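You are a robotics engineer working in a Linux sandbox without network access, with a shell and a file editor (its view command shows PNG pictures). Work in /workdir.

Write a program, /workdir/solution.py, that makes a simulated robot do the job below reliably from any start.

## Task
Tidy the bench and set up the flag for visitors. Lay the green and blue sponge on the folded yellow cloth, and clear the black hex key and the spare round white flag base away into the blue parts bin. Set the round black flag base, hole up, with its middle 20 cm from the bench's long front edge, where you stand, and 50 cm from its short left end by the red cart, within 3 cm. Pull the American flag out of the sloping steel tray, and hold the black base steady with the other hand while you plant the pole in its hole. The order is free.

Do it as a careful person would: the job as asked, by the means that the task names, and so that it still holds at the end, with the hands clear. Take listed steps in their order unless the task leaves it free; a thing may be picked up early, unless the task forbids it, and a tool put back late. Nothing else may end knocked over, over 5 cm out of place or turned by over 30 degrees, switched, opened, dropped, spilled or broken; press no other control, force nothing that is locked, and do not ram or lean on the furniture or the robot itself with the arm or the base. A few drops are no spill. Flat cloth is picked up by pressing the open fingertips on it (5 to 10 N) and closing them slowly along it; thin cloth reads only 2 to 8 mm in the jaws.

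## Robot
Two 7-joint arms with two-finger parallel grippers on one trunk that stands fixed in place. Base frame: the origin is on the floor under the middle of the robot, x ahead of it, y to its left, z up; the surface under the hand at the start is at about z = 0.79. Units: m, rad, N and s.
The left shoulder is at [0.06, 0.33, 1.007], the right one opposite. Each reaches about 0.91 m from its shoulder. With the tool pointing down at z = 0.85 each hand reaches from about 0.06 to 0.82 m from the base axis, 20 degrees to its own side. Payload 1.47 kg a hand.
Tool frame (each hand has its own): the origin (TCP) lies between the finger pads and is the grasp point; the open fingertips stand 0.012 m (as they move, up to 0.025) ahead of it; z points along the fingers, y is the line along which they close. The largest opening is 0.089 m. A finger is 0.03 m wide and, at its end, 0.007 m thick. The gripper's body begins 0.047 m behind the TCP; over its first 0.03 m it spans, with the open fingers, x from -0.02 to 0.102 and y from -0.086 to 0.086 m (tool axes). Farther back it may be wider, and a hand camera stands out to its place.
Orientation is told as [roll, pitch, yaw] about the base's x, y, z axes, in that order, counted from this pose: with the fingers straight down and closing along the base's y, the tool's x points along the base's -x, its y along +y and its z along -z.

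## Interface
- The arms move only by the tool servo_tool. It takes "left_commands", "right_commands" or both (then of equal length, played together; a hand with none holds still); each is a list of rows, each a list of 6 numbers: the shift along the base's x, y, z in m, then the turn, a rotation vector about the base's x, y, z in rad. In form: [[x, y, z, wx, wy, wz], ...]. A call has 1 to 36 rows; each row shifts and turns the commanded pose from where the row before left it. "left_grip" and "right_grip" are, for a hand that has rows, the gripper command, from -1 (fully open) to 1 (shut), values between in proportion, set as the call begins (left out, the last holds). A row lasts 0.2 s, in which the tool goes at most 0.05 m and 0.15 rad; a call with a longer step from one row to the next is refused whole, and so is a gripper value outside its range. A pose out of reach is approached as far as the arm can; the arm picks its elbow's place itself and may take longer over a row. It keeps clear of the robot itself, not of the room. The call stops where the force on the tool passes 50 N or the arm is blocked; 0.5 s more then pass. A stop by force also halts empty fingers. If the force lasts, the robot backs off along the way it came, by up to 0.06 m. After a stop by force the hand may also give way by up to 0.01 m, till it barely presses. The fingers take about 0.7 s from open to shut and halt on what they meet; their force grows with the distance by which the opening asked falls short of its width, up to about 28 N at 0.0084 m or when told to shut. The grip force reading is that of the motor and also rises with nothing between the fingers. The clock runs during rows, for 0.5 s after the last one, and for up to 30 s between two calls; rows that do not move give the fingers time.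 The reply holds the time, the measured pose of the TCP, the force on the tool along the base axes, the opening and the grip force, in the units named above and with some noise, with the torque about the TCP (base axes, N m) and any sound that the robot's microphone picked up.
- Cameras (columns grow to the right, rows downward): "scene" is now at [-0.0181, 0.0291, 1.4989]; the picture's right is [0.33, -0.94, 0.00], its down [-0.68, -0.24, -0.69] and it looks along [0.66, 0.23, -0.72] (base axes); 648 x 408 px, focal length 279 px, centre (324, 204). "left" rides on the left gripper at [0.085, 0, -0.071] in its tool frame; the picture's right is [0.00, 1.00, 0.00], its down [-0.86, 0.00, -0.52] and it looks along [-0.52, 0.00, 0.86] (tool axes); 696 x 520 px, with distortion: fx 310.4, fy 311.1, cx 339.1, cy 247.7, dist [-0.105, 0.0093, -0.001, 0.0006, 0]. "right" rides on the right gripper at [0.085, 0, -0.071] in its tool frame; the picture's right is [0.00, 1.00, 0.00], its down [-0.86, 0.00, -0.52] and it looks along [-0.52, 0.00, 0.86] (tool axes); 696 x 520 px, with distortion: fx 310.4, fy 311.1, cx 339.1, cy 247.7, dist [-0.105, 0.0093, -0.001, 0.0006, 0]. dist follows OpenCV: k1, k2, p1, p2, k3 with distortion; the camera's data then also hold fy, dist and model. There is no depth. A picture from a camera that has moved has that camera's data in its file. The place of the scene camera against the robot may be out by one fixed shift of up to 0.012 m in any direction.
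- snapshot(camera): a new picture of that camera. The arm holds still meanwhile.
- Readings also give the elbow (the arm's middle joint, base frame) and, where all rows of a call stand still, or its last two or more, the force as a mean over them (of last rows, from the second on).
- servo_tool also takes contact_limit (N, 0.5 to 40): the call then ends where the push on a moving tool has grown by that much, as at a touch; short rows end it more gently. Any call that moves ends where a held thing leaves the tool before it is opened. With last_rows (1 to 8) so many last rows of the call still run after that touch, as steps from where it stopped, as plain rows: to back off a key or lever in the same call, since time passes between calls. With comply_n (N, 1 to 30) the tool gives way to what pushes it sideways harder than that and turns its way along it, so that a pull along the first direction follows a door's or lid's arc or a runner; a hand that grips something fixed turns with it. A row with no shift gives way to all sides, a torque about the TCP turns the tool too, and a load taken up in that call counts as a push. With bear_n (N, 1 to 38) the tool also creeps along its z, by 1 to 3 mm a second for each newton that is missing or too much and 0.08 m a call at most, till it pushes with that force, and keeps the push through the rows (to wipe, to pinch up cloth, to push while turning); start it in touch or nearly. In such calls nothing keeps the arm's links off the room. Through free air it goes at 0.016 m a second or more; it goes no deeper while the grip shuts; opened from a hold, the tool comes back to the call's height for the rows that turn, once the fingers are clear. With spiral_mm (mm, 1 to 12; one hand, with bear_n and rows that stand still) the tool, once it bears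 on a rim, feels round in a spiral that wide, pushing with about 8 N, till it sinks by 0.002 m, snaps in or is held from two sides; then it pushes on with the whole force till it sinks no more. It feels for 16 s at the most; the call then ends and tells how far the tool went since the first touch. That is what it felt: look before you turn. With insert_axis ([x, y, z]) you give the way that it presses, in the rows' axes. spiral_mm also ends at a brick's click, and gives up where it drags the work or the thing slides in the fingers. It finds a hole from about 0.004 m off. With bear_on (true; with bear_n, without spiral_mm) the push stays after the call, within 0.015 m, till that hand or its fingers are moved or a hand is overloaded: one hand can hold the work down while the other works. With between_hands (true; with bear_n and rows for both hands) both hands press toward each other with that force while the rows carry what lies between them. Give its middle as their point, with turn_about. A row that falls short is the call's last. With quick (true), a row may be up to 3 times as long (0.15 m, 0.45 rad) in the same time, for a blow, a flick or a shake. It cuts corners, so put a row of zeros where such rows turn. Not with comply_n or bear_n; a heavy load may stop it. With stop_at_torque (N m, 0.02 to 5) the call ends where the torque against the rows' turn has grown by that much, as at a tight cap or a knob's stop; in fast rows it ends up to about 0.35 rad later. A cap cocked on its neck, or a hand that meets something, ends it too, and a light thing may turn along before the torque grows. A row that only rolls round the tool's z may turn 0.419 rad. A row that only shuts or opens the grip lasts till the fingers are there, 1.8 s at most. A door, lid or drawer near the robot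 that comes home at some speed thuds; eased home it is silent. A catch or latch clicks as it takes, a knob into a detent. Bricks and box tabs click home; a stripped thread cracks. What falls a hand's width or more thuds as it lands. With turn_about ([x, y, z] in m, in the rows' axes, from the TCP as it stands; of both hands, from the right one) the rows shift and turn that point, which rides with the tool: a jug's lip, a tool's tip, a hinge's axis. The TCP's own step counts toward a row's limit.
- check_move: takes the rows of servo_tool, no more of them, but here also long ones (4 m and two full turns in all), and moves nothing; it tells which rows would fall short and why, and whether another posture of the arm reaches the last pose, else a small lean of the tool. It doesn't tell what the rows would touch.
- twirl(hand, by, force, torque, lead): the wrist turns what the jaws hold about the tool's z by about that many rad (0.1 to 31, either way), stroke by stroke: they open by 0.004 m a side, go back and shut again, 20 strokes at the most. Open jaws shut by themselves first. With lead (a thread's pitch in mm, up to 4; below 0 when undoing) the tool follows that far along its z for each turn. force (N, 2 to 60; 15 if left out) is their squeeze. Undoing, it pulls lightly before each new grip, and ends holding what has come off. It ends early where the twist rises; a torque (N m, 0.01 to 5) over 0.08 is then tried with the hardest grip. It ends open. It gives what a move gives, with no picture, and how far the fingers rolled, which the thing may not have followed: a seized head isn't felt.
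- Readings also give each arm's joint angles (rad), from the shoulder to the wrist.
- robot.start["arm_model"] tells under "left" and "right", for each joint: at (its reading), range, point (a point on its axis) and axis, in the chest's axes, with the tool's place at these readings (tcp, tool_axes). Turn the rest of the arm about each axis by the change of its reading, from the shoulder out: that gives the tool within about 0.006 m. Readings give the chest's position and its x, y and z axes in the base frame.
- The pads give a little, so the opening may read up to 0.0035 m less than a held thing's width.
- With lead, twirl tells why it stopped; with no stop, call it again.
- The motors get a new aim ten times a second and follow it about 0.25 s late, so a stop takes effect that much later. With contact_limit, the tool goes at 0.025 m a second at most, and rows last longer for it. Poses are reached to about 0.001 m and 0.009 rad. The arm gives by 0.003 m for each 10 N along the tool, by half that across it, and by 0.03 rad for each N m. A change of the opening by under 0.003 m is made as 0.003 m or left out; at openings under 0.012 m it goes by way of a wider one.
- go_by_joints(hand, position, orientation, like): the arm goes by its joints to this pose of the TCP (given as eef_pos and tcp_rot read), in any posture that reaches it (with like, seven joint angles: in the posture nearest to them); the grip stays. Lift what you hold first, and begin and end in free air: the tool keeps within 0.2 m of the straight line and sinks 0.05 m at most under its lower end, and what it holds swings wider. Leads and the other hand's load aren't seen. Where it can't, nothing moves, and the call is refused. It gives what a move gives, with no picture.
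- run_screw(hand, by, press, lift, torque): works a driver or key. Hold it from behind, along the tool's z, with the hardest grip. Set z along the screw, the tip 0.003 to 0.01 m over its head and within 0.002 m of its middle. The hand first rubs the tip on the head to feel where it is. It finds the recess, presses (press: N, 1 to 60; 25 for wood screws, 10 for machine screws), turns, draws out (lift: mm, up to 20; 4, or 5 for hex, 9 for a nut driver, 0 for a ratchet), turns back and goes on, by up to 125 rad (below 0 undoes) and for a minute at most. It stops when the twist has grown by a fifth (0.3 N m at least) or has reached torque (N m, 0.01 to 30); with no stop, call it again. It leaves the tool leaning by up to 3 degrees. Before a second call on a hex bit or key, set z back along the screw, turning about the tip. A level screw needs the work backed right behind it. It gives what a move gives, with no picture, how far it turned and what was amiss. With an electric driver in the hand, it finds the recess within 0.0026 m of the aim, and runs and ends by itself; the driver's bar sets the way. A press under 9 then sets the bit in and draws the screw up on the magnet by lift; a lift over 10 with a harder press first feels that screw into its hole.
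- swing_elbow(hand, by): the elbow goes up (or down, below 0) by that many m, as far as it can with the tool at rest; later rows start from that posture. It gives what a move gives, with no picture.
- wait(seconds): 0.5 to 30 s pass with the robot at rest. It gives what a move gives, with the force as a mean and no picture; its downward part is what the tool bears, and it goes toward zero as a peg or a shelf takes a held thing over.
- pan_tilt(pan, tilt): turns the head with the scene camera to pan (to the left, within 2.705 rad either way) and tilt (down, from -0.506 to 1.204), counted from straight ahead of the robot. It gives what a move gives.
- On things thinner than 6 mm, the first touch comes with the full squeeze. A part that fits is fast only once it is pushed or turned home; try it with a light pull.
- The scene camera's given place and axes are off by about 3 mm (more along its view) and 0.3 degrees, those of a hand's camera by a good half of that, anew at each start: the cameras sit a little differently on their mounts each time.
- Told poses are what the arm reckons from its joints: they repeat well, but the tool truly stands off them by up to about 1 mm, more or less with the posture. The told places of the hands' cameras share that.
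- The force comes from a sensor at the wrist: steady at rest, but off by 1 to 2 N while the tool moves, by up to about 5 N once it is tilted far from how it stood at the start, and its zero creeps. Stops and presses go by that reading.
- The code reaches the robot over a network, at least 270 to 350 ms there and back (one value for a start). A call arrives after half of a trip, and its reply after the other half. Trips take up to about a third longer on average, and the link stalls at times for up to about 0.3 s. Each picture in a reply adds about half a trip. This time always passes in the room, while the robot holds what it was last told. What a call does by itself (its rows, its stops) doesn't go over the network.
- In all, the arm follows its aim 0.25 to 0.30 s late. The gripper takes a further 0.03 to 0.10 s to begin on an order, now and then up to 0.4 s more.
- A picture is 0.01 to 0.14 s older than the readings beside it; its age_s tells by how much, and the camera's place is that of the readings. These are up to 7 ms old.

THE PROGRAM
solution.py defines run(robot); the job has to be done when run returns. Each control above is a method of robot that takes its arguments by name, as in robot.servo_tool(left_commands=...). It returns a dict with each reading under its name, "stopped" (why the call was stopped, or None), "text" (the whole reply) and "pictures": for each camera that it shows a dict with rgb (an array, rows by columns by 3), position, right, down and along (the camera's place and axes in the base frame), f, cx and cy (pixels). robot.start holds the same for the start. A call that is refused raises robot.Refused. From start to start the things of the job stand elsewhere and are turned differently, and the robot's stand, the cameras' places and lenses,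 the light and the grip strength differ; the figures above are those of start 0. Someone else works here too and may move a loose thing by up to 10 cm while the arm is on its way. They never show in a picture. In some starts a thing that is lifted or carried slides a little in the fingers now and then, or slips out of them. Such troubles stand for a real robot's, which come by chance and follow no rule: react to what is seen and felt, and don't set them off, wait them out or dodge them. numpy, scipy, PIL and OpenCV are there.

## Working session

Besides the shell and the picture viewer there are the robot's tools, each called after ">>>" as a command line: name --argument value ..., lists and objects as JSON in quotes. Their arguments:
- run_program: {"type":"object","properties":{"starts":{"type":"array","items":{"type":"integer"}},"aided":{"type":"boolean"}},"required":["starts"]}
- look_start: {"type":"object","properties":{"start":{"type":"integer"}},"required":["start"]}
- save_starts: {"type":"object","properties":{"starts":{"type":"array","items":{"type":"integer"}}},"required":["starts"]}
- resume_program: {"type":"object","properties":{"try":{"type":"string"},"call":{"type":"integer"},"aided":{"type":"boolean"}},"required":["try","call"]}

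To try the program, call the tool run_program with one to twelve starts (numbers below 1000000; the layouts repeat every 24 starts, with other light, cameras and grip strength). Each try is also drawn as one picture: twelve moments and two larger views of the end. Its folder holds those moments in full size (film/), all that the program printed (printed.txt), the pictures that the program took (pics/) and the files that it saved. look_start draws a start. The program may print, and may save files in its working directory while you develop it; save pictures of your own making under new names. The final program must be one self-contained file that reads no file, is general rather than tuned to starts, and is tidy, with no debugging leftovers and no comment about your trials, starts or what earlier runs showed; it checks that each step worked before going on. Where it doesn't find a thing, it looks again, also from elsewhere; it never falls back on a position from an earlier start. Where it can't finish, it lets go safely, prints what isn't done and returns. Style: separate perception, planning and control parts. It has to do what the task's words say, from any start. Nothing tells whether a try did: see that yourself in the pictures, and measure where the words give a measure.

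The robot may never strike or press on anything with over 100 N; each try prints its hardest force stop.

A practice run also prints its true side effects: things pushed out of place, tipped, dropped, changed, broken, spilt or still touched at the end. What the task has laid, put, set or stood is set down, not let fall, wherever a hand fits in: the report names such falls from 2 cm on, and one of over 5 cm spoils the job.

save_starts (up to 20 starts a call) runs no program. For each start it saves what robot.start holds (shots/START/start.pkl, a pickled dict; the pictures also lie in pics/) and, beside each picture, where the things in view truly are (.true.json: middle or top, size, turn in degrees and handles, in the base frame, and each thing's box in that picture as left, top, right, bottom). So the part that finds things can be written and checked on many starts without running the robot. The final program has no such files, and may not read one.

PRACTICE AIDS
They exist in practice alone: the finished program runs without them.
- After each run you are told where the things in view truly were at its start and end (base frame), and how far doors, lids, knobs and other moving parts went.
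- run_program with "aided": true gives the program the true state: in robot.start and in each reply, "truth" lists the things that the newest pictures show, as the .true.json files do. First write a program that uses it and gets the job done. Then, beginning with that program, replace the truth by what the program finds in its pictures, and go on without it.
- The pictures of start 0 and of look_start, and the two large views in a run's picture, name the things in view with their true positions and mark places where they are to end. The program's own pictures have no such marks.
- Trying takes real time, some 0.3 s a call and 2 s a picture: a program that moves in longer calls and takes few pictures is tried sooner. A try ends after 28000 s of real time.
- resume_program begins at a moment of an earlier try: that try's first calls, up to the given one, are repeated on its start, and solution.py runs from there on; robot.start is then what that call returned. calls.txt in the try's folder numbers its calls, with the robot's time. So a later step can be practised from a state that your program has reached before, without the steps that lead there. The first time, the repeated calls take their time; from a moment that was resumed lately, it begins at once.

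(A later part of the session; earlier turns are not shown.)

```bash
cd /workdir; cat src/p2_perception.py
```

```text
# ======================================================================================
# Perception
# ======================================================================================

class View:
    """One picture with its camera, and which of its pixels nothing is known to hide."""
    COARSE = 4

    def __init__(self, picture, spheres=(), solids=()):
        self.rgb = np.asarray(picture["rgb"], np.float32)
        self.position = np.asarray(picture["position"], float)
        u, _, vt = np.linalg.svd(np.array([picture[k] for k in ("right", "down", "along")], float))
        self.axes = u @ vt
        self.focal = np.array([picture["f"], picture.get("fy", picture["f"])], float)
        self.centre = np.array([picture["cx"], picture["cy"]], float) - 0.5
        self.dist = np.array(picture.get("dist", np.zeros(5)), float)
        rows, cols = (np.arange(n // self.COARSE) * self.COARSE + 1.5 for n in self.rgb.shape[:2])
        self.coarse_rays = self.rays(np.stack(np.meshgrid(cols, rows), -1))
        self.clear = np.ones(self.coarse_rays.shape[:2], bool)
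        self.hide(spheres, solids)
        self.tone = None

    def distort(self, xy):
        k1, k2, p1, p2, k3 = self.dist
        x, y = xy[..., 0], xy[..., 1]
        r2 = x * x + y * y
        gain = 1 + r2 * (k1 + r2 * (k2 + r2 * k3))
        return np.stack([x * gain + 2 * p1 * x * y + p2 * (r2 + 2 * x * x),
                         y * gain + p1 * (r2 + 2 * y * y) + 2 * p2 * x * y], -1)

    def rays(self, pixels):
        seen = (np.asarray(pixels, float) - self.centre) / self.focal
        xy = seen.copy()
        for _ in range(15):
            xy += seen - self.distort(xy)
        return unit(np.concatenate([xy, np.ones_like(xy[..., :1])], -1) @ self.axes)

    def project(self, points):
        local = (np.asarray(points, float) - self.position) @ self.axes.T
        xy = np.clip(local[..., :2] / np.maximum(local[..., 2:], 1e-3), -3, 3)
        pixels = self.distort(xy) * self.focal + self.centre
        return np.where(local[..., 2:] > 1e-3, pixels, -1e3)

    def cast(self, points, z):
        """Where the lines of sight through these points meet the level z."""
        sight = np.asarray(points, float) - self.position
        return self.position + sight * (z - self.position[2]) / np.minimum(sight[..., 2:], -1e-4)

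    def hide(self, spheres=(), solids=()):
        for sphere in spheres:
            to = sphere[:3] - self.position
            if to @ to > sphere[3] ** 2:
                self.clear &= self.coarse_rays @ to < np.sqrt(to @ to - sphere[3] ** 2)
        for planes in solids:
            rate = self.coarse_rays @ planes[:, :3].T + 1e-9
            hit = -(planes[:, :3] @ self.position + planes[:, 3]) / rate
            enter = np.where(rate < 0, hit, 0).max(-1)
            self.clear &= enter > np.where(rate > 0, hit, np.inf).min(-1)

    def balance(self, on_bench):
        """Sets tone: log brightness, redness and blueness of each pixel against the bench."""
        tone = np.log(self.rgb + 8)
        tone = np.stack([tone.mean(-1), tone[..., 0] - tone[..., 1], tone[..., 2] - tone[..., 1]], -1)
        small = cv2.resize(tone, self.clear.shape[::-1], interpolation=cv2.INTER_AREA)
        grey = (self.clear & (np.abs(small[..., 1] - 0.02) < 0.16) & (np.abs(small[..., 2] + 0.08) < 0.2)
                & (small[..., 0] < np.log(185)))
        top = grey & on_bench(self.cast(self.position + self.coarse_rays, BENCH_Z))
        chosen = top if top.sum() > 150 else grey
        self.tone = tone - (np.median(small[chosen], axis=0) if chosen.any() else np.float32((4.6, 0, -0.08)))
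        return self

    def sample(self, points):
        """Tone at a sheet (rows, columns, 3) of points, and which of them are in sight."""
        pixels = self.project(points).astype(np.float32)
        tone = cv2.remap(self.tone, pixels, None, cv2.INTER_LINEAR, borderMode=cv2.BORDER_REPLICATE)
        clear = cv2.remap(self.clear.astype(np.uint8), (pixels - 1.5) / self.COARSE, None, cv2.INTER_NEAREST)
        return tone, clear > 0

    def sees(self, points):
        return float(self.sample(np.reshape(points, (1, -1, 3)))[1].mean())


class Plan:
    """A picture laid onto a level plane: rows run along the base's x, columns along its y."""

    def __init__(self, view, area, z, step):
        self.view, self.z, self.step = view, z, step
        self.origin = np.asarray(area[0][:2], float)
        xs, ys = (np.arange(area[0][i], area[1][i], step) for i in (0, 1))
        self.points = np.stack(np.broadcast_arrays(xs[:, None], ys[None, :], z), -1)
        tone, self.clear = view.sample(self.points)
        self.light, self.red, self.blue = (np.ascontiguousarray(tone[..., i]) for i in range(3))

    def cells(self, points):
        return (np.asarray(points)[..., :2] - self.origin) / self.step

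    def read(self, layer, points, outside=np.nan):
        """Interpolated values of a layer at any array of points."""
        cells = self.cells(points).astype(np.float32)
        flat = cells.reshape(-1, 2)[:, ::-1]
        padded = np.pad(flat, ((0, -len(flat) % 1024), (0, 0))).reshape(-1, 1024, 2)
        values = cv2.remap(layer.astype(np.float32), padded, None, cv2.INTER_LINEAR, borderValue=outside)
        return values.ravel()[:len(flat)].reshape(cells.shape[:-1])

    def outline(self, parts):
        """Mask of what the convex parts cover, seen from the camera."""
        mask = np.zeros(self.clear.shape, np.uint8)
        for part in parts:
            cells = np.clip(self.cells(self.view.cast(part, self.z))[:, ::-1], -3000, 3000)
            cv2.fillConvexPoly(mask, cv2.convexHull(np.round(cells * 16).astype(np.int32)), 1, shift=4)
        return mask > 0

    def blobs(self, mask, least_area):
        """Middles of the patches of a mask, the largest first."""
        mask = cv2.morphologyEx(mask.astype(np.uint8), cv2.MORPH_OPEN, np.ones((3, 3), np.uint8))
        _, _, stats, middles = cv2.connectedComponentsWithStats(mask)
        order = 1 + np.argsort(-stats[1:, cv2.CC_STAT_AREA])
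        return [np.r_[self.origin + middles[i][::-1] * self.step, self.z] for i in order
                if stats[i, cv2.CC_STAT_AREA] * self.step ** 2 >= least_area]


def around(point, reach):
    return np.asarray(point[:2]) - reach, np.asarray(point[:2]) + reach


def ramp(values, low, high):
    return np.clip((values - low) / (high - low), 0, 1)


def climb(score, start, steps, halvings):
    """Pattern search for the highest score."""
    best, steps = np.array(start, float), np.array(steps, float)
    top = score(best)
    for _ in range(halvings + 1):
        for _ in range(25):
            tries = best + np.vstack([np.diag(steps), -np.diag(steps)])
            scores = [score(t) for t in tries]
            if max(scores) <= top:
                break
            best, top = tries[int(np.argmax(scores))], max(scores)
        steps /= 2
    return best, top


def on_top(bench, points, margin=0.0):
    local = bench.to_local(points)
    return ((local[..., 0] > margin) & (local[..., 0] < BENCH_DEPTH - margin)
            & (local[..., 1] < -margin) & (local[..., 1] > margin - BENCH_LENGTH))


def work_area(bench):
    corners = bench.to_base(box((-0.07, 0.74), (0.07, -1.0), (0,)))
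    return corners.min(0)[:2], corners.max(0)[:2]


def find_bench(views):
    """The bench's front left corner and its turn, from where its grey top gives way to floor."""
    plans = [Plan(view, ((0.0, -0.7), (1.0, 1.15)), BENCH_Z, 0.002) for view in views]
    rims = []
    for plan in plans:
        red, blue = (cv2.blur(layer, (3, 3)) for layer in (plan.red, plan.blue))
        top = (np.abs(red) < 0.09) & (np.abs(blue) < 0.12) & (np.abs(plan.light) < 0.6) & plan.clear
        rims.append((plan, top, ((blue > 0.2) | (red > 0.3)) & plan.clear))

    def edge_points(outward):
        shift = tuple(int(n) for n in -np.array(outward))
        found = []
        for plan, top, beyond in rims:
            inside = np.all([np.roll(top, [-k * n for n in shift], (0, 1)) for k in (4, 8, 14, 22)], 0)
            outside = np.all([np.roll(beyond, [k * n for n in shift], (0, 1)) for k in (1, 3, 5)], 0)
            found.append(plan.points[inside & outside & ~beyond][:, :2])
        return np.vstack(found)

    def strongest_line(points, angles):
        bins = np.arange(-1.5, 1.5, 0.002)
        votes = [np.convolve(np.histogram(points @ heading(a)[:2], bins)[0], np.ones(5), "same") for a in angles]
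        i, j = np.unravel_index(np.argmax(votes), np.shape(votes))
        offsets = points @ heading(angles[i])[:2]
        near = np.abs(offsets - bins[j]) < 0.008
        return angles[i], offsets[near]

    yaw, front = strongest_line(edge_points((-1, 0)), np.radians(np.arange(-20, 20.1, 0.25)))
    _, left = strongest_line(edge_points((0, 1)), [yaw + np.pi / 2])
    if len(front) < 100 or len(left) < 50:
        return None
    corner = (np.median(front) + 0.002) * heading(yaw) + (np.median(left) - 0.002) * heading(yaw + np.pi / 2)
    return Place(corner + UP * BENCH_Z, yaw)


def is_yellow(plan):
    return (plan.blue < -0.2) & (plan.light > 0.25) & (plan.red < -0.2 * plan.blue - 0.02) & (plan.red > -0.3)


def is_wood(plan):
    return (plan.blue < -0.14) & (plan.red > -0.1 * plan.blue) & (plan.red < 0.55) & (plan.light > -0.35)


def is_green(plan):
    return (plan.red < -0.22) & (plan.blue < 0.0)


def is_foam(plan):
    return (plan.red < -0.22) & (plan.blue >= 0.0) & (plan.blue < -1.25 * plan.red - 0.02)


def is_blue(plan):
    return plan.blue > 0.3


def is_flag_red(plan):
    return plan.red > 0.55


def fit_outline(view, seed, parts, evidence, yaws, z=BENCH_Z):
    """Lays a shape on the evidence (1 for, -1 against, 0 unknown) near a seed point."""
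    size = max(np.linalg.norm(part[:, :2], axis=1).max() for part in parts)
    height = max(part[:, 2].max() for part in parts)
    plan = Plan(view, around(seed, size + height + 0.04), z + height / 2, 0.0015)
    votes = evidence(plan) * plan.clear

    def mask(state):
        place = Place(np.r_[state[:2], z], state[2])
        return plan.outline([place.to_base(part) for part in parts])

    def score(state):
        return float(votes[mask(state)].sum())

    rough = sorted(((score((*seed[:2], yaw)), yaw) for yaw in yaws), reverse=True)
    fits = [climb(score, (*seed[:2], yaw), (0.008, 0.008, 0.1), 3) for _, yaw in rough[:4]]
    state = max(fits, key=lambda fit: fit[1])[0]
    inside = mask(state)
    rim = (cv2.dilate(inside.astype(np.uint8), np.ones((13, 13), np.uint8)) > 0) & ~inside
    agree, against = (votes[inside] > 0).sum(), (votes[inside] < 0).sum() + (votes[rim] > 0).sum()
    in_sight = min(1.0, 1.5 * (votes[inside] != 0).mean()) if inside.any() else 0.0
    return Place(np.r_[state[:2], z], state[2], in_sight * agree / max(agree + against, 1))


def find_coloured(view, bench, area, colour, least_area, parts, evidence, yaws, z=BENCH_Z):
    height = max(part[:, 2].max() for part in parts)
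    plan = Plan(view, area, z + height / 2, 0.003)
    seeds = plan.blobs(colour(plan) & plan.clear & on_top(bench, view.cast(plan.points, BENCH_Z)), least_area)
    fits = [fit_outline(view, seed, parts, evidence, yaws, z) for seed in seeds[:3]]
    return max(fits, key=lambda place: place.quality, default=None)


def find_cloth(view, bench, area):
    def evidence(plan):
        return is_yellow(plan) * 1.0 - ~(is_yellow(plan) | is_green(plan) | is_foam(plan))
    return find_coloured(view, bench, area, is_yellow, 0.003, PARTS["cloth"], evidence, np.arange(6) * np.pi / 12)


def find_bin(view, bench, area):
    def evidence(plan):
        over_floor = ~on_top(bench, view.cast(plan.points, BENCH_Z), 0.004)
        unsure = (over_floor & is_blue(plan) & (plan.blue < 0.56)) | is_foam(plan) | (plan.light > 0.55)
        return np.where(unsure, 0.0, is_blue(plan) * 2.0 - 1)
    parts = BIN_WALLS + [box((-0.07, 0.07), (-0.045, 0.045), (0, 0.005))]
    return find_coloured(view, bench, area, lambda plan: is_blue(plan) & ~is_foam(plan), 0.004,
                         parts, evidence, np.arange(24) * np.pi / 12)


def find_block(view, bench, area):
    return find_coloured(view, bench, area, is_wood, 0.002, PARTS["block"][:1],
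                         lambda plan: is_wood(plan) * 2.0 - 1, bench.yaw + np.array([-0.2, 0, 0.2]))


def find_scale(view, bench, area):
    def slate(plan):
        return (cv2.blur(plan.blue - 0.3 * plan.light, (3, 3)) > 0.1) & (plan.blue < 0.3) & (plan.red > -0.15)
    return find_coloured(view, bench, area, slate, 0.012, PARTS["scale"],
                         lambda plan: slate(plan) * 2.0 - 1, bench.yaw + np.array([-0.15, 0, 0.15]))


def find_sponge(view, bench, area, z=BENCH_Z):
    """The sponge on any of its faces; form holds its length, width and height as it lies."""
    def colour(plan):
        return is_green(plan) | is_foam(plan)

    best = None
    for size in (SPONGE, (SPONGE[0], SPONGE[2], SPONGE[1]), (SPONGE[1], SPONGE[2], SPONGE[0])):
        place = find_coloured(view, bench, area, colour, 0.0012, [block(size)],
                              lambda plan: colour(plan) * 2.0 - 1, np.arange(12) * np.pi / 12, z)
        if place is None:
            return None
        if best is None or place.quality > best.quality + 0.03:
            best = replace(place, form=size)
        if best.quality > 0.85:
            break
    return best


def find_disc(view, bench, area, strength, contrast, z=BENCH_Z):
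    """A flag base: a circle along which `strength` is greater inside than outside."""
    plan = Plan(view, area, z + DISC_THICK / 2, 0.001 if np.ptp(area, axis=0).max() < 0.4 else 0.0015)
    layer = np.where(plan.clear, cv2.blur(strength(plan), (3, 3)), np.nan)
    circle = ring(1, 0, 32)[:, :2]

    def rim_steps(centres, inner, outer):
        inside, outside = (plan.read(layer, centres[..., None, :] + r * circle) for r in (inner, outer))
        return (inside - outside) / contrast

    def score(centres):
        steps = np.clip(rim_steps(centres, DISC_RADIUS - 0.004, DISC_RADIUS + 0.006), -1, 1)
        return np.nansum(steps, -1) / np.maximum(np.isfinite(steps).sum(-1), 24)

    def sharpness(centre):
        return np.nansum(np.clip(rim_steps(centre, DISC_RADIUS - 0.0018, DISC_RADIUS + 0.0018), -1, 2))

    filled = cv2.blur(np.nan_to_num(np.minimum(layer, 2 * contrast)), (int(0.04 / plan.step),) * 2)
    centres = plan.points[::2, ::2][((filled > 0.3 * contrast) & on_top(bench, plan.points))[::2, ::2]][:, :2]
    if not len(centres):
        return None
    centre, _ = climb(sharpness, centres[np.argmax(score(centres))], (0.002, 0.002), 3)
    return Place(np.r_[centre, z], 0.0, float(score(centre)))


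def darkness(plan):
    colourful = (np.abs(plan.red) > 0.2) | (np.abs(plan.blue - 0.05) > 0.27)
    return np.where(colourful, -0.1, 2.5 * plan.blue - plan.light)


def whiteness(plan):
    return plan.light - 1.5 * (np.abs(plan.blue - 0.07) + np.abs(plan.red))


def find_black_base(view, bench, area, z=BENCH_Z):
    return find_disc(view, bench, area, darkness, 0.2, z)


def find_white_base(view, bench, area, z=BENCH_Z):
    return find_disc(view, bench, area, whiteness, 0.4, z)


def find_key(view, bench, area, z=BENCH_Z):
    """The hex key as a dark L. Its place is the middle of the long arm, with yaw toward the
    bend; form is 1 where the short arm turns left and -1 where it turns right."""
    plan = Plan(view, area, z + KEY_THICK / 2, 0.001)
    layer = cv2.blur(1.5 * np.clip(plan.blue, -0.15, 0.15) - plan.light, (3, 3))
    thin = cv2.morphologyEx(layer, cv2.MORPH_TOPHAT, cv2.getStructuringElement(cv2.MORPH_ELLIPSE, (13, 13)))
    layer = np.where(plan.clear, layer, np.nan)
    half = KEY_LONG / 2
    stations = np.array([(a, 0) for a in np.linspace(0.004 - half, half - 0.012, 10)]
                        + [(half, b) for b in (0.012, 0.020, KEY_SHORT - 0.005)]
                        + [(-half - 0.009, 0), (half + 0.011, 0), (half, KEY_SHORT + 0.009), (half, -0.011)])
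    across = 0.0065 * np.array([(0, 1)] * 10 + [(1, 0)] * 3 + [(0, 1)] * 2 + [(1, 0)] * 2)
    probes = np.stack([stations, stations + across, stations - across])

    def ridges(centres, yaw, hand):
        offsets = (probes * (1, hand)) @ turn(UP * yaw)[:2, :2].T
        values = plan.read(layer, centres[..., None, None, :] + offsets)
        return np.nan_to_num(values[..., 0, :] - np.maximum(values[..., 1, :], values[..., 2, :]))

    def score(centres, yaw, hand, full=0.16):
        r = np.clip(ridges(centres, yaw, hand) / full, -0.5, 1)
        return 0.6 * r[..., :10].mean(-1) + 0.4 * r[..., 10:13].mean(-1) - 0.4 * np.maximum(r[..., 13:], 0).mean(-1)

    crest = (thin > 0.12) & (thin >= cv2.dilate(thin, np.ones((3, 3), np.uint8)) * 0.97)
    centres = plan.points[crest & plan.clear & on_top(bench, plan.points, 0.005)][:, :2]
    if not len(centres):
        return None
    centres = centres[np.unique(np.round(centres / 0.002), axis=0, return_index=True)[1]]
    centres = centres[np.argsort(-plan.read(thin, centres))[:2500]]
    leads = []
    for yaw, hand in itertools.product(np.radians(np.arange(0, 360, 4)), (1, -1)):
        scores = score(centres, yaw, hand)
        leads.append((scores.max(), *centres[np.argmax(scores)], yaw, hand))
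    found = []
    for _, x, y, yaw, hand in sorted(leads, reverse=True)[:5]:
        state, _ = climb(lambda s: score(s[:2], s[2], hand, 0.6), (x, y, yaw), (0.002, 0.002, 0.03), 2)
        found.append(Place(np.r_[state[:2], z], state[2], float(score(state[:2], state[2], hand)), hand))
    return max(found, key=lambda place: place.quality)


FINDERS = {"cloth": find_cloth, "bin": find_bin, "block": find_block, "scale": find_scale,
           "sponge": find_sponge, "white": find_white_base, "black": find_black_base, "key": find_key}
```

```bash
cd /workdir; cat src/p3_planning.py; cat dev/test_start.py dev/test_plan.py dev/base.py dev/cam.py dev/mont.py
```

```text
# ======================================================================================
# Planning
# ======================================================================================

class Arm:
    """Kinematics of one arm, for many postures at once."""

    def __init__(self, start, side):
        model = start["arm_model"][side]
        chest, axes = np.array(start["chest position"]), np.array(start["chest axes"])
        self.side = side
        self.rest = np.array(model["at"])
        self.low, self.high = np.array(model["range"]).T
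        self.points = np.array(model["point"]) @ axes + chest
        self.axes = unit(np.array(model["axis"]) @ axes)
        self.cross = np.cross(np.eye(3), self.axes[:, None, :])
        self.tcp = np.array(model["tcp"]) @ axes + chest
        self.tool = Rotation.from_matrix((np.array(model["tool_axes"]) @ axes).T).as_matrix()
        self.shoulder, upper, elbow, wrist = self.points[1:5]
        forearm = self.axes[4] * np.sign(self.axes[4] @ (elbow - wrist))
        flange = self.tcp + self.tool[:, 2] * ((wrist - self.tcp) @ self.tool[:, 2])
        hull = [(1, (self.shoulder + upper) / 2, 0.115), (2, upper, 0.08), (2, elbow, 0.115)]
        hull += [(3, wrist + forearm * d, r) for d, r in
                 ((0.30, 0.10), (0.24, 0.07), (0.18, 0.06), (0.12, 0.065), (0.06, 0.08))]
        hull += [(4, wrist, 0.088), (5, (wrist + flange) / 2 + self.tool[:, 2] * 0.02, 0.062),
                 (5, flange, 0.055), (5, flange + self.tool[:, 2] * 0.04, 0.047)]
        self.hull_links, self.hull_points, self.hull_radii = (np.array(part) for part in zip(*hull))

    def links(self, q):
        rotation, shift = np.tile(np.eye(3), (len(q), 1, 1)), np.zeros((len(q), 3))
        rotations, shifts = [], []
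        for i, k in enumerate(self.cross):
            angle = (q[:, i] - self.rest[i])[:, None, None]
            joint = np.eye(3) + np.sin(angle) * k + (1 - np.cos(angle)) * (k @ k)
            shift = shift + np.einsum("nij,nj->ni", rotation, self.points[i] - joint @ self.points[i])
            rotation = rotation @ joint
            rotations.append(rotation)
            shifts.append(shift)
        return np.stack(rotations, 1), np.stack(shifts, 1)

    def pose(self, q):
        rotations, shifts = self.links(np.atleast_2d(q))
        return rotations[:, 6] @ self.tcp + shifts[:, 6], rotations[:, 6] @ self.tool

    def jacobian(self, q):
        rotations, shifts = self.links(q)
        point = rotations[:, 6] @ self.tcp + shifts[:, 6]
        axes = np.einsum("nkij,kj->nki", rotations, self.axes)
        pivots = np.einsum("nkij,kj->nki", rotations, self.points) + shifts
        columns = np.concatenate([np.cross(axes, point[:, None] - pivots), axes], 2)
        return point, rotations[:, 6] @ self.tool, columns.transpose(0, 2, 1)

    def spheres(self, q):
        rotations, shifts = self.links(np.atleast_2d(q))
        centres = np.einsum("nkij,kj->nki", rotations[:, self.hull_links], self.hull_points)
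        centres += shifts[:, self.hull_links]
        return np.concatenate([centres, np.broadcast_to(self.hull_radii[:, None], (*centres.shape[:2], 1))], 2)

    def solve(self, points, axes, seeds, steps=12, free_roll=False):
        """Postures near the seeds that reach the poses, and which of them do."""
        q = np.array(seeds, float)
        for _ in range(steps):
            point, rotation, jacobian = self.jacobian(q)
            error = np.c_[points - point, turn_between(rotation, axes)]
            damped = jacobian @ jacobian.transpose(0, 2, 1) + 2e-4 * np.eye(6)
            change = np.einsum("nji,nj->ni", jacobian, np.linalg.solve(damped, error[..., None])[..., 0])
            q += change * np.minimum(1, 0.35 / (np.abs(change).max(1, keepdims=True) + 1e-9))
            q[:, :6] = np.clip(q[:, :6], self.low[:6], self.high[:6])
        if free_roll:
            q[:, 6] = wrap(q[:, 6])
        inside = np.minimum(q - self.low, self.high - q).min(1) > 0.06
        return q, inside & (np.linalg.norm(error, axis=1) < 0.001)

    def seeds(self, points, axes, swivel):
        """Elbow-up postures that point toward the poses, the elbow swung aside by swivel."""
        to = points - self.shoulder
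        q = np.tile([0.0, 0.2, -swivel, 1.5, 0.0, 1.1, 0.0], (len(points), 1))
        q[:, 0] = np.arctan2(to[:, 1], to[:, 0]) * self.axes[0, 2] + 0.7 * swivel
        _, rotation, jacobian = self.jacobian(q)
        tilt = np.array([align(a, b) for a, b in zip(rotation[:, :, 2], axes[:, :, 2])])
        roll = np.einsum("ni,ni->n", turn_between(tilt @ rotation, axes),
                         np.einsum("nij,nj->ni", tilt, jacobian[:, 3:, 6]))
        q[:, 6] = roll
        return q

    def strain(self, q):
        """Cost of postures near a joint's end, near a singularity or with the elbow swung far."""
        room = np.minimum(q - self.low, self.high - q)
        agility = np.linalg.svd(self.jacobian(q)[2], compute_uv=False)[:, -1]
        return (4 * np.maximum(0.35 - room, 0).sum(1) + 30 * np.maximum(0.07 - agility, 0)
                + 0.15 * np.abs(q[:, 2]) + 0.04 * np.abs(q[:, 4]) + 0.02 * np.abs(q[:, 6]))


class Room:
    """Obstacles: convex solids, as their half spaces, and spheres."""

    def __init__(self, solids, spheres):
        most = max(len(planes) for planes in solids)
        self.planes = np.array([np.resize(planes, (most, 4)) for planes in solids], np.float32)
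        self.spheres = np.reshape(spheres, (-1, 4)).astype(np.float32)

    def gaps(self, spheres):
        """For each set of spheres, the least gap to any obstacle."""
        gaps = []
        for chunk in np.array_split(spheres.astype(np.float32), 1 + len(spheres) // 100):
            centres = chunk[..., :3].reshape(-1, 3)
            heights = centres @ self.planes[..., :3].reshape(-1, 3).T + self.planes[..., 3].ravel()
            nearest = heights.reshape(len(centres), len(self.planes), -1).max(2).min(1)
            if len(self.spheres):
                squares = ((centres ** 2).sum(1)[:, None] + (self.spheres[:, :3] ** 2).sum(1)
                           - 2 * centres @ self.spheres[:, :3].T)
                nearest = np.minimum(nearest, (np.sqrt(np.abs(squares)) - self.spheres[:, 3]).min(1))
            gaps.append((nearest.reshape(chunk.shape[:2]) - chunk[..., 3]).min(1))
        return np.concatenate(gaps)

    def blocks(self, eyes, target):
        """Which lines of sight to the target an obstacle cuts."""
        along = np.linspace(0.1, 0.9, 25)[None, :, None]
        line = eyes[:, None] + along * (target - eyes[:, None])
        return self.gaps(np.concatenate([line, np.full((*line.shape[:2], 1), 0.004)], 2)) < 0


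@dataclass
class Hand:
    """How a hand is set: its opening, and the spheres of what it holds in the tool's frame."""
    opening: float
    load: np.ndarray = field(default_factory=lambda: np.zeros((0, 4)))

    def spheres(self, points, axes):
        """The palm's spheres, the fingers' and the load's, at many poses."""
        def placed(local):
            centres = np.einsum("nij,kj->nki", axes, local[:, :3]) + points[:, None]
            return np.concatenate([centres, np.broadcast_to(local[:, 3:], (*centres.shape[:2], 1))], 2)
        return placed(palm_spheres(self.opening)), placed(np.vstack([finger_spheres(self.opening), self.load]))

    def gaps(self, room, points, axes, working=False):
        """Least gap at each pose. At work, the fingers and the load may be down on the bench."""
        palm, ends = self.spheres(points, axes)
        everything = np.concatenate([palm, ends], 1)
        low = palm if working else everything
        return np.minimum(room.gaps(everything), (low[..., 2] - low[..., 3]).min(1) - BENCH_Z)


@dataclass
class Stance:
    """A working pose of a hand, the way back from it, and the posture at the end of that way."""
    point: np.ndarray
    axes: np.ndarray
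    back: np.ndarray
    cost: float = 0.0
    target: object = None
    working_joints: np.ndarray = None
    joints: np.ndarray = None


def crowding(gaps, wanted):
    return 3 * (np.maximum(wanted - gaps, 0) / wanted) ** 2


def settle(arm, hand, room, options, keep=90):
    """The options that the arm can take without touching anything, the best first."""
    if not options:
        return []
    points, axes, backs, costs = (np.array([getattr(o, k) for o in options]) for k in ("point", "axes", "back", "cost"))
    gaps = np.min([hand.gaps(room, points + t * backs, axes, True) for t in (0, 0.15, 0.3, 0.5, 0.75)], 0)
    gaps = np.minimum(gaps, hand.gaps(room, points + backs, axes) - 0.005)
    wrists = points - 0.247 * axes[:, :, 2]
    stretch = np.linalg.norm(wrists - arm.shoulder, axis=1)
    costs = costs + crowding(gaps, 0.02)
    usable = np.flatnonzero((gaps > 0.001) & (stretch < 0.722))
    usable = usable[np.argsort((costs + 25 * np.maximum(stretch - 0.68, 0))[usable])]
    stances = []
    for first in range(0, min(len(usable), 4 * keep), keep):
        batch = usable[first:first + keep]
        swivels = (0.0, 0.7, -0.7, 1.4)
        index = np.tile(batch, len(swivels))
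        seeds = np.vstack([arm.seeds(points[batch], axes[batch], swivel) for swivel in swivels])
        working, good = arm.solve(points[index], axes[index], seeds, 25, free_roll=True)
        index, working = index[good], working[good]
        if not len(index):
            continue
        middle, good = arm.solve(points[index] + backs[index] / 2, axes[index], working, 8)
        above, also = arm.solve(points[index] + backs[index], axes[index], middle, 8)
        link_gaps = np.min([room.gaps(arm.spheres(q)[:, 1:]) for q in (working, middle, above)], 0)
        total = costs[index] + np.maximum(arm.strain(working), arm.strain(above)) + crowding(link_gaps, 0.03)
        for k in np.flatnonzero(good & also & (link_gaps > 0)):
            stances.append(replace(options[index[k]], cost=total[k], working_joints=working[k], joints=above[k]))
        if stances and min(s.cost for s in stances) < costs[batch].max() + 0.5:
            break
    return sorted(stances, key=lambda stance: stance.cost)


def posture_gaps(arm, hand, room, q):
    links = arm.spheres(q)[:, 1:]
    link_gaps = np.minimum(room.gaps(links), (links[..., 2] - links[..., 3]).min(1) - BENCH_Z)
    return np.minimum(link_gaps + 0.01, hand.gaps(room, *arm.pose(q)))


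def find_path(arm, hand, room, start, goal):
    """Postures from start to goal between which the joints may run straight; None if there are none."""
    ends = posture_gaps(arm, hand, room, np.array([start, goal]))

    def free(a, b, gap_a, gap_b, margin):
        count = 3 + int(np.abs(b - a).max() / 0.025)
        q = np.linspace(a, b, count)
        points = arm.pose(q)[0]
        run = np.r_[0, np.cumsum(np.linalg.norm(np.diff(points, axis=0), axis=1))]
        wanted = np.minimum(margin, np.minimum(gap_a - 0.003 + 0.1 * run, gap_b - 0.003 + 0.1 * run[::-1]))
        return bool(np.all(posture_gaps(arm, hand, room, q) >= wanted))

    def waypoints(scatter):
        blends = np.linspace(start, goal, 5)
        if scatter:
            blends = np.repeat(blends, 3, 0) + np.random.default_rng(0).normal(0, scatter, (15, 7))
        points, axes = arm.pose(blends)
        inward = unit((arm.shoulder - points) * (1, 1, 0))
        shifts = list(itertools.product((0.0, 0.07, 0.16, 0.3), (0.0, 0.1, 0.22)))
        targets = np.vstack([points + UP * rise + inward * pull for rise, pull in shifts])
        q, good = arm.solve(targets, np.tile(axes, (len(shifts), 1, 1)), np.tile(blends, (len(shifts), 1)), 20)
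        return q[good]

    def search(nodes, margin):
        gaps = np.r_[ends, posture_gaps(arm, hand, room, nodes)] if len(nodes) else ends
        nodes = np.vstack([start, goal, nodes])
        usable = [i for i in range(1, len(nodes)) if i == 1 or gaps[i] > margin]
        weights = np.array([1, 1, 0.5, 0.8, 0.3, 0.4, 0.2])
        spans = np.linalg.norm((nodes[:, None] - nodes[None]) * weights, axis=2) + 0.3
        queue = [(spans[0, i] + spans[i, 1] * (i != 1), spans[0, i], i, (0,)) for i in usable]
        heapq.heapify(queue)
        reached = {0}
        for _ in range(600):
            while queue and queue[0][2] in reached:
                heapq.heappop(queue)
            if not queue:
                break
            _, length, i, trail = heapq.heappop(queue)
            if not free(nodes[trail[-1]], nodes[i], gaps[trail[-1]], gaps[i], margin):
                continue
            if i == 1:
                return [nodes[k] for k in trail + (1,)]
            reached.add(i)
            for k in usable:
                if k not in reached:
                    cost = length + spans[i, k]
                    heapq.heappush(queue, (cost + spans[k, 1] * (k != 1), cost, k, trail + (i,)))
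        return None

    if free(start, goal, *ends, 0.035):
        return [start, goal]
    for scatter, margin in ((0, 0.035), (0, 0.02), (0.35, 0.015)):
        path = search(waypoints(scatter), margin)
        if path:
            return path
    return None


def split_path(arm, path):
    """The same path in hops along which the tool keeps near a straight line."""
    hops = []
    for a, b in zip(path, path[1:]):
        points = arm.pose(np.linspace(a, b, 15))[0]
        stray = np.linalg.norm(points - np.linspace(points[0], points[-1], 15), axis=1).max()
        if stray > 0.12 or points[:, 2].min() < points[[0, -1], 2].min() - 0.03:
            hops += split_path(arm, [a, (a + b) / 2, b])
        else:
            hops.append(b)
    return hops


def pinch(spot, floor, yaw, pitch, roll, width, opening):
    """The pose that shuts the fingertips on `spot`, their lowest corner at the height `floor`."""
    axes = tool_axes(yaw, pitch, roll)
    corners = np.vstack([box((-0.015, 0.015), (-w / 2 - 0.006, w / 2 + 0.006), (fingertip(w),))
                         for w in (width, opening)])
    anchor = axes @ (0.007 * np.clip(pitch / 0.3, -1, 1), 0, fingertip(width) - 0.005)
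    return np.r_[spot[:2] - anchor[:2], floor - (corners @ axes.T)[:, 2].min()], axes


def ways_back(axes, rise):
    """Straight up, or at some cost slanting away as the hand leans."""
    lean = -axes[:, 2] * (1, 1, 0)
    return [(UP * rise, 0.0)] + ([((UP + 1.3 * lean) * rise, 0.1)] if np.linalg.norm(lean) > 0.15 else [])


def pinch_options(spots, floor, yaws, pitches, rolls, width, opening, stiffness=1.0):
    """Stances for each spot (with its cost) and each way of holding the hand."""
    options = []
    for (spot, cost), yaw, pitch, roll in itertools.product(spots, yaws, np.radians(pitches), np.radians(rolls)):
        point, axes = pinch(spot, floor, yaw, pitch, roll, width, opening)
        cost += stiffness * (1.2 * abs(pitch) + 0.5 * max(-pitch, 0) + 3 * abs(roll))
        options += [Stance(point, axes, back, cost + extra) for back, extra in ways_back(axes, 0.11)]
    return options


def grasp_options(name, place):
    """The opening to come with, and the stances in which a thing can be taken."""
    z = place.point[2]
    both_ways = (place.yaw, place.yaw + np.pi)
    if name == "sponge":
        length, width, height = place.form
        opening = min(width + 0.024, FULL_OPENING)
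        spots = [(place.to_base((s * length, 0, 0)), 2.5 * abs(s)) for s in (0, -0.17, 0.17)]
        return opening, pinch_options(spots, z + max(0.005, height - 0.03), both_ways,
                                      (0, 15, 30, 42, -15, -30), (0, -9, 9, -18, 18), width - 0.01, opening)
    if name == "key":
        spots = [(place.to_base((s, 0, 0)), 20 * abs(s - 0.008)) for s in (0.008, -0.006, 0.02, -0.02)]
        return 0.026, pinch_options(spots, z + 0.001, both_ways, (0, 10, 20, 30, 40, -10, -20, -30),
                                    (0, -4, 4), KEY_THICK, 0.026, 1.5)
    return 0.05, pinch_options([(place.point, 0.0)], z + 0.012, np.arange(24) * np.pi / 12,
                               (0, 12, 24, 36, -12, -24), (0,), 0.024, 0.05)


def load_spheres(name, place):
    """Spheres that fill a thing where it lies."""
    if name == "sponge":
        size = np.array(place.form)
        radius = size.min() / 2
        axes = [np.linspace(-s / 2 + radius, s / 2 - radius, int(round(s / radius)) - 1) for s in size]
        local = box(*axes) + UP * size[2] / 2
    elif name == "key":
        radius = 0.004
        local = np.array([(a, 0, 0.003) for a in np.linspace(-1, 1, 8) * (KEY_LONG / 2 - 0.002)]
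                         + [(KEY_LONG / 2, place.form * b, 0.003) for b in (0.016, KEY_SHORT - 0.003)])
    else:
        radius = 0.005
        local = ring(DISC_RADIUS - radius, 0.004, 12)
    return np.c_[place.to_base(local), np.full(len(local), radius)]


@dataclass
class Hold:
    """A thing in a hand: where it lay, and the pose in which it was taken."""
    name: str
    place: Place
    point: np.ndarray
    axes: np.ndarray

    def spheres(self):
        spheres = load_spheres(self.name, self.place)
        return np.c_[(spheres[:, :3] - self.point) @ self.axes, spheres[:, 3]]

    def setting_options(self, targets):
        """Stances that put the thing, as level as it lay, at each place (with its cost)."""
        options = []
        for target, cost in targets:
            spin = turn(UP * (target.yaw - self.place.yaw))
            point = target.point + spin @ (self.point - self.place.point)
            options.append(Stance(point, spin @ self.axes, UP * 0.12, cost, target))
        return options


def spots_near(point, reach, cost):
    """The point itself, and at a cost others round it; each with every turn."""
    spots = [(point, 0.0)] + [(point + step, cost) for step in ring(reach, 0, 4)]
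    return [(Place(spot, yaw), extra) for spot, extra in spots for yaw in np.arange(18) * np.pi / 9]


def spots_in_bin(name, place, bin_place):
    if name == "key":
        return [(Place(bin_place.to_base((0.004 + s, 0, 0.005)), bin_place.yaw + flip), 40 * abs(s))
                for s in (0, -0.006, 0.006) for flip in (0, np.pi)]
    return [(Place(bin_place.to_base((0.004 + s, 0, 0.012)), bin_place.yaw + yaw), 10 * abs(s))
            for s in (0, -0.015, 0.015) for yaw in np.arange(24) * np.pi / 12]


CAMERA_AT = np.array([0.085, 0.0, -0.071])


def viewing_options(target, distance, bearings, room):
    """Stances from which the hand's camera looks down on a point, just past the fingertips."""
    sight = unit((-0.36, 0, 0.93))
    options = []
    for yaw, pitch, reach in itertools.product(bearings, np.radians((-10, 10, 30, 50)), (1, 0.75)):
        axes = tool_axes(yaw, pitch)
        point = target - axes @ (CAMERA_AT + sight * distance * reach)
        options.append(Stance(point, axes, np.zeros(3), 0.8 * abs(pitch + 0.1) + 1 - reach))
    eyes = np.array([o.point + o.axes @ CAMERA_AT for o in options])
    return [o for o, hidden in zip(options, room.blocks(eyes, target + UP * 0.04)) if not hidden]


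import sys,json,pickle,time
exec(open('/workdir/src/p1_shapes.py').read()+open('/workdir/src/p2_perception.py').read())
np.set_printoptions(precision=1,suppress=True,linewidth=200)
def truth(s):
    T={}
    for c in ['scene','left','right']:
        for t in json.load(open(f'/workdir/shots/{s}/pics/000_{c}.true.json'))['things']:
            n=t['name']
            if n=='flag desk stand': n='white' if t['centre'][1]-[u for u in json.load(open(f'/workdir/shots/{s}/pics/000_left.true.json'))['things'] if u['name']=='demo bench'][0]['top'][1]>.38 else 'black'
            T[{'folded cleaning cloth':'cloth','parts bin':'bin','hex key':'key','pin block':'block'}.get(n,n)]=t
    return T
names=sys.argv[1].split(',')
for s in range(12):
    st=pickle.load(open(f'/workdir/shots/{s}/start.pkl','rb')); T=truth(s)
    sp=np.vstack([carry(np.vstack([finger_spheres(.089),palm_spheres(.089)[:-2]])+[0,0,0,.004],np.array(st[h+'_eef_pos']),Rotation.from_euler('xyz',st[h+'_tcp_rot']).as_matrix()@TOOL_DOWN) for h in SIDES])
    V={c:View(st['pictures'][c],sp).balance(lambda p:(p[...,0]>.42)&(p[...,0]<.7)&(abs(p[...,1])<.4)) for c in('left','right','scene')}
    t0=time.time(); b=find_bench([V['left'],V['right']]); tb=T['demo bench']['top']
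    print(s,'bench',(b.point[:2]-[tb[0]-.38,tb[1]+.69])*1e3,round(np.degrees(b.yaw),2),round(time.time()-t0,2))
    for c,v in V.items():
        v.hide(solids=[half_spaces(b.to_base(p)) for p in TRAY]); v.balance(lambda p:on_top(b,p,.01)); out=''
        for n in names:
            t0=time.time(); f=FINDERS[n](v,b,work_area(b)); dt=time.time()-t0
            if f is None: out+=f' | {n} None'; continue
            t=T.get(n); e=''
            if t:
                c0=np.array(t['centre'][:2]); ey=''
                if n=='key': c0=c0+.0155*heading(np.radians(t['yaw']-90))[:2]-.001*heading(np.radians(t['yaw']))[:2]; ey=f"{np.degrees(wrap(f.yaw-np.radians(t['yaw']))):.0f} {f.form}"
                if n=='bin': ey=f"{np.degrees(wrap(f.yaw-np.radians(t['yaw']-90))):.0f}"
                if n=='sponge':
                    C=np.array(t['corners']); d=max([C[1]-C[0],C[2]-C[1]],key=lambda d:np.hypot(*d[:2])); ey=f"{np.degrees(wrap(f.yaw-np.arctan2(d[1],d[0]),np.pi)):.0f} {f.form[2]}"
                e=f'{(f.point[:2]-c0)*1e3} {ey}'
            else: e=f'{b.to_local(f.point)[:2]*1e3} {np.degrees(f.yaw):.0f}'
            out+=f' | {n} q{f.quality:.2f} {e} {dt:.1f}s'
        print('   ',c[:1],out)
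import sys,json,pickle,time
exec(''.join(open(f'/workdir/src/{f}.py').read() for f in ('p1_shapes','p2_perception','p3_planning')))
from PIL import Image
log=pickle.load(open('/workdir/runs/003_start0/log.pkl','rb')); st=pickle.load(open('/workdir/shots/0/start.pkl','rb'))
A={h:Arm(st,h) for h in SIDES}
ims=[]
for i in (1,3,12,13,10,11):
    c,p,s=log[i]; v=View(p); im=p['rgb'].copy()
    for h in SIDES:
        q=np.array(s[h+'_joint angles']); sp=np.vstack([A[h].spheres(q)[0],*[x[0] for x in Hand(s[h+'_width']).spheres(*A[h].pose(q))]])
        if c==h: continue
        v.hide(sp)
    m=cv2.resize(v.clear.astype(np.uint8),im.shape[1::-1],interpolation=cv2.INTER_NEAREST)
    im[m==0]=im[m==0]*np.array([1,.65,.65]); ims.append(np.pad(im,((0,520-im.shape[0]),(0,696-im.shape[1]),(0,0))))
Image.fromarray(np.vstack([np.hstack(ims[:3]),np.hstack(ims[3:])])).save('/tmp/a.png')
print(A['left'].strain(np.array([[.33,.41,0,1.54,0,1.18,.3],[.3,.9,0,.7,0,1.4,0],[.3,1.05,0,.45,0,1.4,0],[0,-.5,0,2.4,0,1,0]])),A['left'].pose(np.array([[.3,.9,0,.7,0,1.4,0],[.3,1.05,0,.45,0,1.4,0]]))[0])
print(np.linalg.svd(A['left'].jacobian(np.array([[.33,.41,0,1.54,0,1.18,.3],[.3,.9,0,.7,0,1.4,0],[.3,1.05,0,.45,0,1.4,0],[0,-.5,0,2.4,0,1,0],[0,0,0,2.4,0,0,0],[0,0,0,1.5,0,1.5,0]]))[2],compute_uv=False)[:,-1])
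import numpy as np, cv2, pickle, time
from scipy.spatial.transform import Rotation as Rot
R0=np.diag([-1.,1.,-1.])
def rpy_R(a): return Rot.from_euler('xyz',a).as_matrix()@R0
def R_rpy(R): return Rot.from_matrix(R@R0.T).as_euler('xyz')
def tool(yaw=0,tilt=0,heading=None):
    h=yaw if heading is None else heading
    ax=np.array([np.sin(h),-np.cos(h),0])
    return Rot.from_rotvec(ax*tilt).as_matrix()@Rot.from_euler('z',yaw).as_matrix()@R0
class X:
    def __init__(s,robot): s.r=robot; s.last=robot.start; s.n=0
    def pose(s,h): return np.array(s.last[h+'_eef_pos']),rpy_R(s.last[h+'_tcp_rot'])
    def call(s,name,show=False,**k):
        o=getattr(s.r,name)(**k)
        if 'left_eef_pos' in o: s.last=o
        if show: print(name,{a:b for a,b in k.items() if 'commands' not in a},'->',list(o.get('pictures',{})),'\n',o['text'])
        elif o.get('stopped'): print(name,'STOPPED',o['stopped'])
        return o
    def move(s,h,p,R=None,step=0.045,grip=None,show=False,**k):
        p0,Rc=s.pose(h); R=Rc if R is None else R
        d=np.array(p)-p0; w=Rot.from_matrix(R@Rc.T).as_rotvec()
        n=int(max(1,np.ceil(np.linalg.norm(d)/step),np.ceil(np.linalg.norm(w)/0.14)))
        rows=[list(np.r_[d,w]/n)]*n
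        if grip is not None: k[h+'_grip']=grip
        while rows:
            o=s.call('servo_tool',show=show,**{h+'_commands':rows[:36]},**k); rows=rows[36:]
        p1,R1=s.pose(h)
        print('move',h,np.round(p,3),'err',np.round(p1-p,4),round(np.linalg.norm(Rot.from_matrix(R@R1.T).as_rotvec()),3),'q',o[h+'_joint angles'],'w',o[h+'_width'],'F',o[h+'_ft_force'],'t',o['time'],list(o.get('pictures',{})))
        return o
    def snap(s,c,show=False):
        o=s.call('snapshot',camera=c,show=show); return o['pictures'][c]
import numpy as np, cv2, json
from PIL import Image
class Cam:
    def __init__(s,d):
        s.rgb=d['rgb']; s.p=np.array(d['position'],float)
        R=np.array([d['right'],d['down'],d['along']],float); u,_,vt=np.linalg.svd(R); s.R=u@vt
        s.K=np.array([[d['f'],0,d['cx']],[0,d.get('fy',d['f']),d['cy']],[0,0,1.]]); s.d=np.array(d.get('dist',[0]*5),float)
    def ray(s,uv):
        uv=np.array(uv,float).reshape(-1,1,2)
        n=cv2.undistortPointsIter(uv,s.K,s.d,None,None,(3,30,1e-9)).reshape(-1,2)
        r=np.c_[n,np.ones(len(n))]@s.R
        return r/np.linalg.norm(r,axis=1,keepdims=True)
    def proj(s,P):
        c=(np.array(P,float).reshape(-1,3)-s.p)@s.R.T
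        return cv2.projectPoints(c,np.zeros(3),np.zeros(3),s.K,s.d)[0].reshape(-1,2)
    def plane(s,uv,z):
        r=s.ray(uv); return s.p+r*((z-s.p[2])/r[:,2])[:,None]
def loadd(f):
    d=json.load(open(f.replace('.png','')+'.json')); d['rgb']=np.array(Image.open(f.replace('.png','')+'.png').convert('RGB')); return d
def load(f): return Cam(loadd(f))
def tri(obs):
    A=np.zeros((3,3));b=np.zeros(3)
    for c,uv in obs:
        r=c.ray(uv)[0]; M=np.eye(3)-np.outer(r,r); A+=M; b+=M@c.p
    P=np.linalg.solve(A,b)
    return np.round(P,4),[np.round(c.proj(P)[0]-uv,1).tolist() for c,uv in obs]
def crop(f,x0,y0,x1,y1,k=4,step=10):
    im=np.array(Image.open(f).convert('RGB'))[y0:y1,x0:x1]
    im=cv2.resize(im,None,fx=k,fy=k,interpolation=cv2.INTER_CUBIC)
    for x in range((x0+step-1)//step*step,x1,step):
        X=int((x-x0+.5)*k); cv2.line(im,(X,0),(X,6),(255,255,0)); 
        if x%(2*step)==0: cv2.putText(im,str(x),(X-12,18),0,.35,(255,255,0))
    for y in range((y0+step-1)//step*step,y1,step):
        Y=int((y-y0+.5)*k); cv2.line(im,(0,Y),(6,Y),(255,255,0)); 
        if y%(2*step)==0: cv2.putText(im,str(y),(8,Y+4),0,.35,(255,255,0))
    return im
def hstack(ims,out):
    h=max(i.shape[0] for i in ims)
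    Image.fromarray(np.hstack([np.pad(i,((0,h-i.shape[0]),(0,4),(0,0))) for i in ims])).save(out)
import sys
from PIL import Image, ImageDraw
out=sys.argv[1]; cols=int(sys.argv[2]); sc=float(sys.argv[3]); fs=sys.argv[4:]
ims=[Image.open(f).convert('RGB') for f in fs]
ims=[im.resize((int(im.size[0]*sc),int(im.size[1]*sc)),Image.LANCZOS) if sc!=1 else im for im in ims]
w=max(i.size[0] for i in ims);h=max(i.size[1] for i in ims)
M=Image.new('RGB',(w*cols,h*((len(ims)+cols-1)//cols)))
for i,im in enumerate(ims):
    ImageDraw.Draw(im).text((3,3),'/'.join(fs[i].split('/')[-3::2]),fill=(255,255,0))
    M.paste(im,((i%cols)*w,(i//cols)*h))
M.save(out)
```

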